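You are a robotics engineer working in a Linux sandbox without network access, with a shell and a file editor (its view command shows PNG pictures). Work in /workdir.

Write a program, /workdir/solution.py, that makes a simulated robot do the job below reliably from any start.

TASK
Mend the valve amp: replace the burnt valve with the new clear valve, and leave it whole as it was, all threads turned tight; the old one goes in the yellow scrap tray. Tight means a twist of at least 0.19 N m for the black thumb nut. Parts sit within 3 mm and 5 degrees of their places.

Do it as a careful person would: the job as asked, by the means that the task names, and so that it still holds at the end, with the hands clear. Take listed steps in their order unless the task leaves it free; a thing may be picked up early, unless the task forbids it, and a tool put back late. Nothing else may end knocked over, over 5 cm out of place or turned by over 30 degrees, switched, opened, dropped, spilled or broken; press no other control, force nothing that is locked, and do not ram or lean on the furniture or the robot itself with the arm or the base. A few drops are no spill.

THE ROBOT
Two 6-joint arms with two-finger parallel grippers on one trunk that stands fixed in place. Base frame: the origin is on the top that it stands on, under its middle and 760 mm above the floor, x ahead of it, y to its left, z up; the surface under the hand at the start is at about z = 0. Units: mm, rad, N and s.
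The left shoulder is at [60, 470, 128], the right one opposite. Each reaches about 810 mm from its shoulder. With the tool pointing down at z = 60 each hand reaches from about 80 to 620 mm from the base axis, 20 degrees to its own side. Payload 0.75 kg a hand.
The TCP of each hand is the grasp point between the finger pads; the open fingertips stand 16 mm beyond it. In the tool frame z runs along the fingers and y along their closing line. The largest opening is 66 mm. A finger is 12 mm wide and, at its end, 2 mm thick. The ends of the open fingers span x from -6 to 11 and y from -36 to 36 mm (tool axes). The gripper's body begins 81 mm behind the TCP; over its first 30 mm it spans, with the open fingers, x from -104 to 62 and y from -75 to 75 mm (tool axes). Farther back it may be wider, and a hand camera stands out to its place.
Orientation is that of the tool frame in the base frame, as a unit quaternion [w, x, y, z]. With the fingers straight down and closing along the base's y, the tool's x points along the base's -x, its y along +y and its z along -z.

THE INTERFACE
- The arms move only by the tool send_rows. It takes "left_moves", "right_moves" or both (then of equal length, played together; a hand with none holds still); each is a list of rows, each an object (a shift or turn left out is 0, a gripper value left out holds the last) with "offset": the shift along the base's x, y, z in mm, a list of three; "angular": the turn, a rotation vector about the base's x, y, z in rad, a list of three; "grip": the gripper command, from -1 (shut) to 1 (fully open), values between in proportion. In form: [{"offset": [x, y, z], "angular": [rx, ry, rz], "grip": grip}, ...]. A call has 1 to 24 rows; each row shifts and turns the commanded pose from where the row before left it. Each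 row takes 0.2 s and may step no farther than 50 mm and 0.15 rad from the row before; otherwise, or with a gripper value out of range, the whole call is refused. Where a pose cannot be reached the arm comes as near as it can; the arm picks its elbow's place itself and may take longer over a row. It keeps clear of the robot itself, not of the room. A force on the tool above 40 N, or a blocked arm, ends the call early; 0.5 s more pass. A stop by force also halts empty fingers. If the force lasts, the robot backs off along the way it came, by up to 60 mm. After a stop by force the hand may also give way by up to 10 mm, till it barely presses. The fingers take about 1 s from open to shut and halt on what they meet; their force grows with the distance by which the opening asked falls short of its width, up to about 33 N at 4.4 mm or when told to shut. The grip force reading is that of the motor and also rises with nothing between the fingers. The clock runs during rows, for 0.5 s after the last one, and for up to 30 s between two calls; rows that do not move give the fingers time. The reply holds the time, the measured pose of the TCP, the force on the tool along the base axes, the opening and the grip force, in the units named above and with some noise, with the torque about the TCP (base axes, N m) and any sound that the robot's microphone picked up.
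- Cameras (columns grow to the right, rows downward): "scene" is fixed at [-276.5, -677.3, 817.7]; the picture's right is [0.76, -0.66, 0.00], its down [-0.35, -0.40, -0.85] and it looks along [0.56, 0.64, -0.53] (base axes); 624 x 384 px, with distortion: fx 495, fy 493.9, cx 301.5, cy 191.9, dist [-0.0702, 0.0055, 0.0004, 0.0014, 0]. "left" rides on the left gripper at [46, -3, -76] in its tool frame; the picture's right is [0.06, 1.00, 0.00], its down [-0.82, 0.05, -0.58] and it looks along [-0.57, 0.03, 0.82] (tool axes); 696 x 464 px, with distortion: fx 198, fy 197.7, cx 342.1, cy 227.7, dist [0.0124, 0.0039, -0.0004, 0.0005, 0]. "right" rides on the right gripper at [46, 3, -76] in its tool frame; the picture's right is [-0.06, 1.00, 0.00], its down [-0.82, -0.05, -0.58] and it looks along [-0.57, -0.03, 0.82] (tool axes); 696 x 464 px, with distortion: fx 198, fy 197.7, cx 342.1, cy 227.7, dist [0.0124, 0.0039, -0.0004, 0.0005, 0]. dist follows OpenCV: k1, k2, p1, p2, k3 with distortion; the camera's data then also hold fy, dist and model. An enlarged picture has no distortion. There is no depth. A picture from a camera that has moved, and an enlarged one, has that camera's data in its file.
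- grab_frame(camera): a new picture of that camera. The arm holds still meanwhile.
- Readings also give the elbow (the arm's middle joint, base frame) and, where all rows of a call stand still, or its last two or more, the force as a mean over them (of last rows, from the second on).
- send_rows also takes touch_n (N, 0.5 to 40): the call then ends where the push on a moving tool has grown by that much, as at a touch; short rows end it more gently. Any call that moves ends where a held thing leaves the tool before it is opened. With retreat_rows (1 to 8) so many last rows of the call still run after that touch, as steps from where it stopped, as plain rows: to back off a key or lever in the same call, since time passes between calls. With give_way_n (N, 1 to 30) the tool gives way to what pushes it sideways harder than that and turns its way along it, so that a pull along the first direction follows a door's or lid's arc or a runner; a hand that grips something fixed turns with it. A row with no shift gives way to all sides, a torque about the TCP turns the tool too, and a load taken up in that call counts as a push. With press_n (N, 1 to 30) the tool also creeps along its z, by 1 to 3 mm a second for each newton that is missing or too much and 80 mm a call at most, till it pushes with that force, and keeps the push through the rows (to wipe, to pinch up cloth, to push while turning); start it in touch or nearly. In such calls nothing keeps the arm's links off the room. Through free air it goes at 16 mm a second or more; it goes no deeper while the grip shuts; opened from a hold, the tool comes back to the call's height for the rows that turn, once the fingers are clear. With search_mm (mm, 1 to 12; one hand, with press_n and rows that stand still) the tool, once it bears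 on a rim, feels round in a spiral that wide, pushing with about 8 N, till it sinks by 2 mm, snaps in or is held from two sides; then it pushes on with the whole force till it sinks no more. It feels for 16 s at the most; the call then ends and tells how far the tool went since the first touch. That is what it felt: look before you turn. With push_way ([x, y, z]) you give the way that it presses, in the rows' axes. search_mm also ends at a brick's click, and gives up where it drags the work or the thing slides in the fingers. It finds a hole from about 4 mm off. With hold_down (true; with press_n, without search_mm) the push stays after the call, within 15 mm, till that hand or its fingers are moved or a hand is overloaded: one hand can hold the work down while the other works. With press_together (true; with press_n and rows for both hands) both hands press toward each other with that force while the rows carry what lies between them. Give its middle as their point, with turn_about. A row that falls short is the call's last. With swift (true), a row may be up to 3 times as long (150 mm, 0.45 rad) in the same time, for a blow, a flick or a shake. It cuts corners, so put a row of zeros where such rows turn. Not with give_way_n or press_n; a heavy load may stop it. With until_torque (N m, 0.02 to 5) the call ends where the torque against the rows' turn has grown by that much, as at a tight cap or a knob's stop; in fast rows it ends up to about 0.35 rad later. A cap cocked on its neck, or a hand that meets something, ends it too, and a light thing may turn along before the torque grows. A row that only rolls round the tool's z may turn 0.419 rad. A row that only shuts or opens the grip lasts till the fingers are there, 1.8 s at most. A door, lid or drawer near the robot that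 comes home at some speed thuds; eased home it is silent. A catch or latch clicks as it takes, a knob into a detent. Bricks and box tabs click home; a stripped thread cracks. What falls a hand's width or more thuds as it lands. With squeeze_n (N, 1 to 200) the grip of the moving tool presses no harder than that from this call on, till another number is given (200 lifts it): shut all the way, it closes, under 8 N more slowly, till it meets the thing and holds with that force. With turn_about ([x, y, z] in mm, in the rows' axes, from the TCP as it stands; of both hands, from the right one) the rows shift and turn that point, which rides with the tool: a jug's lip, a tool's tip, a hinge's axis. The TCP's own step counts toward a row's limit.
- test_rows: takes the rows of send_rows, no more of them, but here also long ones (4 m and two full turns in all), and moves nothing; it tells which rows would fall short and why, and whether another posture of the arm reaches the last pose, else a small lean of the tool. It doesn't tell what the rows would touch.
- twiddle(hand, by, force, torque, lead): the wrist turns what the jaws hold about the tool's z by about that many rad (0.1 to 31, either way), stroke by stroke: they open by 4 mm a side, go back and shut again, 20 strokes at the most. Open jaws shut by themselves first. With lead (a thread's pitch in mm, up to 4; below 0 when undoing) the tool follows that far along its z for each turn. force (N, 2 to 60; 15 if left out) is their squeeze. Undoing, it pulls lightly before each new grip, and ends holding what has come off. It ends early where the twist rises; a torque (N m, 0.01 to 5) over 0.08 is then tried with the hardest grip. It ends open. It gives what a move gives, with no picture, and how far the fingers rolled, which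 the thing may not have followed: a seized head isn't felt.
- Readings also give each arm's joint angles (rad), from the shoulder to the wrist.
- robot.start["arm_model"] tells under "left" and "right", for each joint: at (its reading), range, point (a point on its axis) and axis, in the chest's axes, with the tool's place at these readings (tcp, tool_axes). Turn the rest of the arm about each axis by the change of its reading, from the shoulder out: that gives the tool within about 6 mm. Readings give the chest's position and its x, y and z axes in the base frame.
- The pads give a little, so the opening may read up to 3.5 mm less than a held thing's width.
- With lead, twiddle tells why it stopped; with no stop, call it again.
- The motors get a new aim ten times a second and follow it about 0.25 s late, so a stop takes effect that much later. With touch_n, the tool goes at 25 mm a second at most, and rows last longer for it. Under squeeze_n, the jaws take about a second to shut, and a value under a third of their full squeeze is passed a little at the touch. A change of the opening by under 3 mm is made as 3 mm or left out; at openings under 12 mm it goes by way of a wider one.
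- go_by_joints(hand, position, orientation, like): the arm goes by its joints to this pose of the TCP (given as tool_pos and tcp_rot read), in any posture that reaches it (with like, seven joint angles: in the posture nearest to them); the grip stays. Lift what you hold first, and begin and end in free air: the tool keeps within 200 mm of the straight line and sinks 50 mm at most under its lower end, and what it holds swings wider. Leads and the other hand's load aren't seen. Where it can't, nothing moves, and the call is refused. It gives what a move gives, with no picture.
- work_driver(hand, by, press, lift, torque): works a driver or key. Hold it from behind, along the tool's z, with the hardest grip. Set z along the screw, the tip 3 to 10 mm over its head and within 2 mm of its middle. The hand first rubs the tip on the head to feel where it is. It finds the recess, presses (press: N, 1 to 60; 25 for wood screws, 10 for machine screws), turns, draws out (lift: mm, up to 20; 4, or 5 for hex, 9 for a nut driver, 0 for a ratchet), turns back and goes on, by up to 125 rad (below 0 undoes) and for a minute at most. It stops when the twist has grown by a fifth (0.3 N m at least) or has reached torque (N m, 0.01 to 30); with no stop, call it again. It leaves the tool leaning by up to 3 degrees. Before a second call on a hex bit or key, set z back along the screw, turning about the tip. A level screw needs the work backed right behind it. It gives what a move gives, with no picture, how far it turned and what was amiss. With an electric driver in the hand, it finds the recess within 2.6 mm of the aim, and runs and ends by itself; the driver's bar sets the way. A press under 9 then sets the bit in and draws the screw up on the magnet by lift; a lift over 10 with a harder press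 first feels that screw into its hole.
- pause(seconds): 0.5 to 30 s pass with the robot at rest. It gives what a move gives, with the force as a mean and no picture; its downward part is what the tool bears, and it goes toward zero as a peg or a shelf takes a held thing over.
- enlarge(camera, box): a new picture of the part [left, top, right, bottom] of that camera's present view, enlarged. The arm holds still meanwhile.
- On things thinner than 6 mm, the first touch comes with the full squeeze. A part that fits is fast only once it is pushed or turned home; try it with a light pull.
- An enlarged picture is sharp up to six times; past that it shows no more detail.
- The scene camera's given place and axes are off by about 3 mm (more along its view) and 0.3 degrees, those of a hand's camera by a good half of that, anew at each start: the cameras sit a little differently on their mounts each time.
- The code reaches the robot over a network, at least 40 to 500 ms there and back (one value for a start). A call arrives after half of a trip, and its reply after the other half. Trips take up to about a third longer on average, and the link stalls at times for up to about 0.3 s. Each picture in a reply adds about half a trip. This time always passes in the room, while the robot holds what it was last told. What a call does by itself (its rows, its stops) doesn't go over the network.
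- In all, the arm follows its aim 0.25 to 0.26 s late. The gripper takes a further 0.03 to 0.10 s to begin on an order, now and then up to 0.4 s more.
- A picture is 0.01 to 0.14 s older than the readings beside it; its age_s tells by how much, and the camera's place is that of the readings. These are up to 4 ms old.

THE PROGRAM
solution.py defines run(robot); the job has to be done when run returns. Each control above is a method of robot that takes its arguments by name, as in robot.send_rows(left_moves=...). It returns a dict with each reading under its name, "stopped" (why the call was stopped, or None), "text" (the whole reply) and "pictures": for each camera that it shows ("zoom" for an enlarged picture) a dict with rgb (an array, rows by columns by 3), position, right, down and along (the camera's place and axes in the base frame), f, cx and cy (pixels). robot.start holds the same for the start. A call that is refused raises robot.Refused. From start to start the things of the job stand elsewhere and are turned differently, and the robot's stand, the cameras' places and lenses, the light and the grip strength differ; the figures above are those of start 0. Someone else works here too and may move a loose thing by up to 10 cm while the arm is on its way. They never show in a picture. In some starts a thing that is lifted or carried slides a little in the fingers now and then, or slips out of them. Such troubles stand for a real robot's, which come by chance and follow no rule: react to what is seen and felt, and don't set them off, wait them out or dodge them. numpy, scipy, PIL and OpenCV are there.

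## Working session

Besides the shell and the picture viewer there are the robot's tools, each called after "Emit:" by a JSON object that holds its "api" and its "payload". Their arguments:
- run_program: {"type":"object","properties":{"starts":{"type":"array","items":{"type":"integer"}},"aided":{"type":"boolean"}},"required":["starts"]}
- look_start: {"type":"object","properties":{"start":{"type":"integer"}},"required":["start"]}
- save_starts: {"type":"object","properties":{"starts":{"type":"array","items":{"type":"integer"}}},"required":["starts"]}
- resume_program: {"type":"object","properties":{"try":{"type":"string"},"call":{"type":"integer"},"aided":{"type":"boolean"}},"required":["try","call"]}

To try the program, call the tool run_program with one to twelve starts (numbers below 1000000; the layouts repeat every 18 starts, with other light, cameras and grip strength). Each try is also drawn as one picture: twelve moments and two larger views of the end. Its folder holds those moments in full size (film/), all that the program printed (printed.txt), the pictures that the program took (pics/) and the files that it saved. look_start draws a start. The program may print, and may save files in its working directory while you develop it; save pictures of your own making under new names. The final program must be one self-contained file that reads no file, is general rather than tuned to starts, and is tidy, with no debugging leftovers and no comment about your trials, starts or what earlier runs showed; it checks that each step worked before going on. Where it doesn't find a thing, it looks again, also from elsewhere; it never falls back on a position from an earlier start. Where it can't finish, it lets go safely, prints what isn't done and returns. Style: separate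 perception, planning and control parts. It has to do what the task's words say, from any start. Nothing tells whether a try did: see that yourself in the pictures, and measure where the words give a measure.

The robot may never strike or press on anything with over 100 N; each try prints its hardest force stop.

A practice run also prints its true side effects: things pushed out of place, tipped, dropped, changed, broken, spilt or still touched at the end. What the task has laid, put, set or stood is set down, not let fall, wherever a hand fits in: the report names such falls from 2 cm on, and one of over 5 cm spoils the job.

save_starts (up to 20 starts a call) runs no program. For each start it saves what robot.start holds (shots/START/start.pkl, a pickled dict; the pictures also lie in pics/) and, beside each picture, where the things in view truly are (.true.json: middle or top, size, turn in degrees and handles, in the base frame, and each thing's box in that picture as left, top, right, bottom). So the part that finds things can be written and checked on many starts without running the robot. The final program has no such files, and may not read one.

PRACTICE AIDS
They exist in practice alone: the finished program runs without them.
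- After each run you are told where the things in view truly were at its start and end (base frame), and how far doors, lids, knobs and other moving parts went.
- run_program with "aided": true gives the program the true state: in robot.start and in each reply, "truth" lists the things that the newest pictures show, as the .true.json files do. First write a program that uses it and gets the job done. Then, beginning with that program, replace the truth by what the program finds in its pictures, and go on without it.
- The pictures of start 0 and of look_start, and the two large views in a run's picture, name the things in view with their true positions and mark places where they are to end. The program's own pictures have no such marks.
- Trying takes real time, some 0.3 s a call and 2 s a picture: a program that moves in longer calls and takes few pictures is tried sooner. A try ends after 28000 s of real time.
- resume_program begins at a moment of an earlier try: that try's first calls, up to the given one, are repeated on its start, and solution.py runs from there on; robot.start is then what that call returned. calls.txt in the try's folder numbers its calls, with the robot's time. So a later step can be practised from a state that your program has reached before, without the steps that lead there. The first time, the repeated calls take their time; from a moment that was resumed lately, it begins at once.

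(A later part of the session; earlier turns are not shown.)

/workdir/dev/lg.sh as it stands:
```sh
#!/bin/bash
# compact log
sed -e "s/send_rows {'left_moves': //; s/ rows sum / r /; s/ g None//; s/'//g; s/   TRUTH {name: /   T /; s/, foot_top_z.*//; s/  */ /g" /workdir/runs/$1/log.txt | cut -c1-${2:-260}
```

```bash
cd /workdir && bash dev/lg.sh 020_start0 330; cat shots/0/pics/000_scene.true.json | head -c 3500
```

```text
#443 3 r [ 0.7 -0.8 2.4]} t 857.9 p [233.9, 241.8, 173.2] F [1.4, 0.8, 6.1] T [0.03, 0.02, 0.01] op 22.4 11.2 
#444 1 r [0 0 0] g 0.030303030303030276} t 859.1 p [233.4, 241.7, 172.7] F [1.9, -0.9, 2.0] T [0.0, 0.06, 0.01] op 33.4 0.1 
#445 12 r [0. 0. 0.]} t 862.3 p [232.8, 240.7, 171.7] F [-0.6, 1.4, 0.8] T [0.0, -0.04, -0.01] op 33.4 0.1 
J6 2.588207259655797 hand [ -27.81 90.58 159.72 -133.06 119.8 0.39]
#446 1 r [0 0 0] g -1.0, squeeze_n: 8} t 864.1 p [235.1, 241.6, 171.2] F [2.2, -1.0, 2.2] T [0.04, -0.02, 0.0] op 22.8 8.7 
#447 13 r [ 0. 0. -0.8], until_torque: 0.1} t 869.1 p [235.7, 242.1, 170.6] F [2.6, -1.2, 0.2] T [-0.01, -0.01, 0.06] op 22.8 8.8 
turned 5.1802169768624164 hand [ -24.93 91.97 158.7 -176.21 31.6 -1.18]
#448 look {board: 27/1.00, amp: 56/0.82, guard: 262/0.99, nut0: 17/1.00, nut1: 9/0.56, valve1: 3/1.00, valve2: 4/1.00} hand [240.59 244.76 170.74 0.76 -0.82 159.59] corr [0. 0. 0. 0. 0. 0.]
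 T black thumb nut, centre: [297.0, 409.0, 17.0], yaw: -94.0, tilt: 0
 T black thumb nut, centre: [239.0, 242.0, 163.0], yaw: 47.0, tilt: 0
#449 1 r [0 0 0] g 0.030303030303030276} t 871.0 p [234.7, 241.1, 170.5] F [0.6, 0.1, 0.4] T [0.04, 0.01, 0.01] op 33.8 0.1 
#450 14 r [0. 0. 0.]} t 874.6 p [234.1, 241.2, 170.3] F [1.0, -0.8, 1.0] T [-0.02, -0.02, -0.02] op 33.8 0.1 
J6 2.5893116915436747 hand [ -26.53 91.09 158.33 -133.38 119.45 0.22]
#451 1 r [0 0 0] g -1.0, squeeze_n: 8} t 876.2 p [235.1, 241.6, 170.4] F [1.5, 0.1, 0.0] T [0.1, -0.03, -0.02] op 24.3 6.9 
#452 13 r [ 0. 0. -0.8], until_torque: 0.1} t 881.1 p [235.4, 242.0, 169.5] F [1.2, 1.1, 3.1] T [0.04, 0.03, 0.06] op 24.3 6.9 
turned 5.183260732277494 hand [ -25.23 91.87 157.59 -176.28 31.24 -1.01]
#453 look {board: 26/1.00, amp: 56/0.84, guard: 267/0.98, nut0: 18/0.94, nut1: 9/0.56, valve1: 3/1.00, valve2: 4/1.00} hand [240.28 244.66 169.63 0.77 -0.71 159.82] corr [0. 0. 0. 0. 0. 0.]
 T black thumb nut, centre: [297.0, 409.0, 17.0], yaw: -94.0, tilt: 0
 T black thumb nut, centre: [239.0, 242.0, 162.0], yaw: 111.0, tilt: 0
#454 1 r [0 0 0] g 0.030303030303030276} t 883.0 p [234.5, 241.1, 169.7] F [0.5, -1.4, 1.2] T [0.02, -0.03, 0.07] op 34.6 0.1 
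#455 13 r [0. 0. 0.]} t 886.4 p [232.3, 241.4, 168.7] F [0.1, 0.8, 1.3] T [0.0, 0.01, -0.05] op 34.6 0.7 
J6 2.581960942576493 hand [ -28.31 91.28 156.72 -132.69 120.22 0.41]
#456 1 r [0 0 0] g -1.0, squeeze_n: 8} t 888.4 p [234.9, 242.0, 168.9] F [1.0, 0.8, 3.6] T [0.04, 0.0, -0.06] op 23.2 8.5 
#457 13 r [ 0. 0. -0.8], until_torque: 0.1} t 894.1 p [235.5, 241.9, 168.9] F [0.5, 0.9, 4.6] T [0.0, -0.02, 0.06] op 22.8 7.5 
turned 5.194180949038267 hand [ -25.14 91.76 156.99 -176.15 32.52 -1.16]
#458 look {board: 26/0.96, amp: 58/0.52, guard: 261/0.93, nut0: 17/0.12, nut1: 9/0.56, valve1: 4/1.00, valve2: 5/0.00} hand [240.37 244.55 169.03 0.65 -0.79 159. ] corr [0. 0. 0. 0. 0. 0.]
 T black thumb nut, centre: [297.0, 409.0, 17.0], yaw: -94.0, tilt: 0
 T black thumb nut, centre: [239.0, 242.0, 161.0], yaw: -178.0, tilt: 0
#459 1 r [0 0 0] g 0.030303030303030276} t 896.0 p [235.6, 242.4, 169.0] F [0.6, 1.1, 5.7] T [-0.07, -0.05, 0.08] op 33.4 0.1 
#460 14 r [0. 0. 0.]} t 899.5 p [232.6, 239.8, 169.0] F [0.2, -0.2, 5.5] T [0.06, 0.04, -0.11] op 33.8 0.0 
J6 2.5839284563781426 hand [ -28.04 89.65 157.02 -132.77 120.31 -0.32]
#461 1 r [0 0 0] g -1.0, squeeze_n: 8} t 901.5 p [235.1, 240.7, 168.7] F [2.2, -0.8, 2.4] T [-0.12, 0.01, -0.04] op 24.7 8.5 
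#462 13 r [ 0. 0. -0.8], until_torque: 0.1} t 907.3 p [235.7, 241.6, 168.7] F [1.2, 0.7, 6.4] T [0.02, -0.04, 0.09] op 24.3 8.2 
turned 5.1877744409209585 hand [ -24.96 91.45 156.79 -176.55 31.71 -1.52]
#463 look {board: 27/0.96, amp: 57/0.81, guard: 267/0.73, nut0: 19/0.47, nut1: 9/0.44, valve1: 3/0.33, valve2: 4/1.00} hand [240.55 244.24 168.83 0.37 -0.97 159.56] corr [0. 0. 0. 0. 0. 0.]
 T black thumb nut, centre: [297.0, 409.0, 17.0], yaw: -94.0, tilt: 0
 T black thumb nut, centre: [239.0, 242.0, 160.0], yaw: -113.0, tilt: 0
#464 1 r [0 0 0] g 0.030303030303030276} t 909.2 p [236.6, 243.1, 168.9] F [1.1, 3.3, 6.3] T [-0.12, 0.02, -0.04] op 33.8 0.2 
#465 13 r [0. 0. 0.]} t 912.7 p [230.4, 239.1, 168.7] F [-2.9, 1.6, 8.5] T [-0.12, -0.03, -0.21] op 34.6 0.4 
J6 2.5792781857113343 hand [ -30.23 88.95 156.67 -132.43 121.04 -0.31]
#466 1 r [0 0 0] g -1.0, squeeze_n: 8} t 918.4 p [234.2, 240.6, 168.8] F [-0.2, 2.0, 7.6] T [-0.07, 0.05, -0.11] op 24.7 5.3 
#467 13 r [ 0. 0. -0.8], until_torque: 0.1} t 920.7 p [234.1, 241.9, 168.6] F [0.5, -0.5, 3.9] T [0.07, 0.08, -0.06] op 22.8 6.9 STOP stopped in row 4 (left hand): the torque grew by the amount asked; the commanded pose is now the measured one {stopped in row 4 (left hand): the torque grew by the amount asked; the commanded pose
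 TEXT [stopped in row 4 (left hand): the torque grew by the amount asked; the commanded pose is now the measured one]
turned 1.2955607520772932 hand [-26.53 91.75 156.68 -34.27 175.59 0.46]
#468 look {board: 34/1.00, amp: 45/0.64, guard: 252/0.92, nut0: 16/0.62, valve1: 6/0.67, valve2: 6/0.00} hand [238.98 244.55 168.72 0.43 -0.92 22. ] corr [0. 0. 0. 0. 0. 0.]
 T black thumb nut, centre: [297.0, 409.0, 17.0], yaw: -94.0, tilt: 0
 T black thumb nut, centre: [239.0, 242.0, 160.0], yaw: 179.0, tilt: 0
CHECKPOINT 468
#469 1 r [0 0 0] g -1.0, squeeze_n: 200} t 922.9 p [234.1, 241.9, 168.6] F [0.0, -0.5, 2.2] T [0.05, 0.07, -0.03] op 22.0 31.9 
#470 1 r [0. 0. 0.]} t 923.9 p [234.1, 242.0, 168.6] F [-0.4, 1.0, 4.2] T [-0.14, -0.16, 0.06] op 22.0 30.7 
turned 0.031161897190167265 -0.0510560497721545
#471 1 r [0. 0. 0.]} t 924.8 p [234.1, 242.0, 168.6] F [-0.2, 2.0, 1.2] T [-0.12, -0.23, 0.09] op 22.0 31.1 
turned 0.04397565696905348 -0.0797148757124223
#472 1 r [0. 0. 0.]} t 925.8 p [234.1, 242.0, 168.6] F [0.1, 1.5, -0.5] T [0.01, -0.18, 0.09] op 22.0 31.3 
turned 0.03939284021370226 -0.08522678445747926
#473 1 r [0. 0. 0.]} t 926.8 p [234.1, 242.0, 168.6] F [-1.6, 2.0, -0.1] T [-0.24, -0.11, 0.13] op 22.0 31.4 
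turned 0.03246524323244948 -0.11921602605910071
#474 1 r [0. 0. 0.]} t 927.7 p [234.1, 242.0, 168.7] F [-1.2, 3.3, 0.2] T [-0.1, -0.14, 0.11] op 22.0 31.5 
turned 0.047309218110687556 -0.10283598423608253
#475 1 r [0. 0. 0.]} t 928.7 p [234.1, 242.0, 168.7] F [-1.8, 2.5, 0.2] T [-0.19, -0.13, 0.11] op 22.0 31.8 
turned 0.03051538265689757 -0.10026185599445668
#476 1 r [0. 0. 0.]} t 929.7 p [234.1, 242.1, 168.7] F [-2.3, 1.3, -0.1] T [-0.11, -0.16, 0.09] op 22.0 30.8 
turned 0.048917790012860785 -0.08198017107283304
#477 1 r [0. 0. 0.]} t 930.6 p [234.1, 242.1, 168.7] F [-1.1, 1.3, 0.1] T [-0.06, -0.21, 0.09] op 22.0 31.5 
turned 0.04201056598883823 -0.08217319162359249
#478 1 r [0. 0. 0.]} t 931.6 p [234.1, 242.1, 168.7] F [0.1, 1.0, -1.1] T [-0.27, -0.05, 0.1] op 22.0 31.4 
turned 0.03314320037612717 -0.0899619231961163
#479 1 r [0. 0. 0.]} t 932.6 p [234.1, 242.2, 168.7] F [-1.2, 1.5, -0.5] T [-0.1, -0.19, 0.09] op 22.0 30.7 
turned 0.05275158848276951 -0.08146210237042022
#480 1 r [0. 0. 0.]} t 933.6 p [234.1, 242.2, 168.7] F [-1.1, 3.4, -1.2] T [-0.18, -0.18, 0.07] op 22.0 31.2 
turned 0.03254024798885613 -0.059222714810978086
#481 1 r [0. 0. 0.]} t 934.5 p [234.1, 242.2, 168.6] F [-1.8, 2.7, -0.2] T [-0.11, -0.19, 0.09] op 22.0 30.8 
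turned 0.04200470276980295 -0.08114516185398597
#482 1 r [0. 0. 0.]} t 935.5 p [234.1, 242.2, 168.6] F [-1.2, 3.1, 0.3] T [-0.13, -0.16, 0.11] op 22.0 31.0 
turned 0.04177948349668925 -0.10132848987421508
#483 1 r [0. 0. 0.]} t 936.5 p [234.1, 242.2, 168.6] F [0.5, 1.7, -0.3] T [-0.11, -0.16, 0.05] op 22.0 30.6 
turned 0.040149248447562846 -0.04201577140433197
CHECKPOINT 483
{"time_s": 0.0, "things": [{"name": "red valve amp", "centre": [258.0, 150.0, 88.0], "size": [230.0, 154.0, 153.0], "yaw": -90.0, "tilt": 0, "foot_top_z": [11.0, 164.0], "box": [205, 195, 304, 291]}, {"name": "steel valve guard", "centre": [240.0, 150.0, 146.0], "size": [212.0, 48.0, 13.0], "yaw": -90.0, "tilt": 0, "foot_top_z": [139.0, 152.0], "box": [209, 194, 278, 241]}, {"name": "clear valve", "centre": [240.0, 186.0, 103.0], "size": [32.0, 32.0, 79.0], "yaw": -90.0, "tilt": 0, "foot_top_z": [63.0, 142.0], "box": [228, 219, 242, 238]}, {"name": "clear valve", "centre": [220.0, -35.0, 54.0], "size": [32.0, 32.0, 79.0], "yaw": -90.0, "tilt": 0, "foot_top_z": [14.0, 93.0], "box": [279, 276, 294, 305]}, {"name": "black thumb nut", "centre": [240.0, 242.0, 158.0], "size": [25.0, 25.0, 12.0], "yaw": -90.0, "tilt": 0, "foot_top_z": [152.0, 164.0], "box": [215, 193, 226, 202]}, {"name": "black thumb nut", "centre": [240.0, 58.0, 158.0], "size": [25.0, 25.0, 12.0], "yaw": -90.0, "tilt": 0, "foot_top_z": [152.0, 164.0], "box": [260, 225, 271, 237]}, {"name": "burnt valve", "centre": [240.0, 114.0, 103.0], "size": [32.0, 32.0, 79.0], "yaw": -90.0, "tilt": 0, "foot_top_z": [63.0, 142.0], "box": [245, 233, 259, 253]}, {"name": "amp scrap", "top": [309.0, -82.0, 15.0], "size": [104.0, 94.0], "yaw": -90.0}, {"name": "music box lid", "centre": [268.0, -630.0, 80.0], "handles": [[208.0, -630.0, 80.0]], "moves": "turns",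 "axis": [0.0, 1.0, 0.0], "pivot": [322.0, -630.0, 78.0], "now": -0.0, "shut_open": [0.0, 100.0]}, {"name": "coffee mill crank", "centre": [490.0, -383.0, 101.0], "handles": [[490.0, -407.0, 73.0]], "moves": "turns", "axis": [0.0, 1.0, 0.0], "pivot": [490.0, -323.0, 143.0], "now": 0.0, "shut_open": [0.0, 360.0], "box": [477, 272, 514, 325]}, {"name": "valve amp leaflet", "centre": [464.0, 356.0, 133.0], "size": [420.0, 193.0, 265.0], "yaw": -90.0, "tilt": 0, "foot_top_z": [0.0, 265.0], "box": [204, 94, 339, 240]}, {"name": "coffee bean jar", "centre": [470.0, -470.0, 50.0], "size": [74.0, 74.0, 100.0], "yaw": -90.0, "tilt": 0, "foot_top_z": [0.0, 100.0], "box": [501, 317, 553, 381]}, {"name": "music box crank", "centre": [280.0, -657.0, 40.0], "handles": [[280.0, -739.0, 17.0]], "moves": "turns", "axis": [0.0, 1.0, 0.0], "pivot": [280.0, -701.0, 45.0], "now": 0.0, "shut_open": [0.0, 360.0]}, {"name": "music box", "centre": [270.0, -630.0, 38.0], "size": [140.0, 100.0, 75.0], "yaw": -90.0, "tilt": 0, "foot_top_z": [0.0, 75.0]}, {"name": "coffee pot", "centre": [270.0, -263.0, 45.0], "size": [179.0, 85.0, 90.0], "yaw": 90.0, "tilt": 0, "foot_top_z": [0.0, 90.0], "handles": [[270.0, -210.0, 74.0]], "box": [345, 303, 356, 314]}, {"name": "tea glass", "centre": [450.0, -620.0, 43.0], "size": [58.0, 57.0, 86.0], "yaw": 90.0, "tilt": 0, "foot_top_z": [0.0, 86.0], "box": [586, 378, 618, 392]}]}
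```

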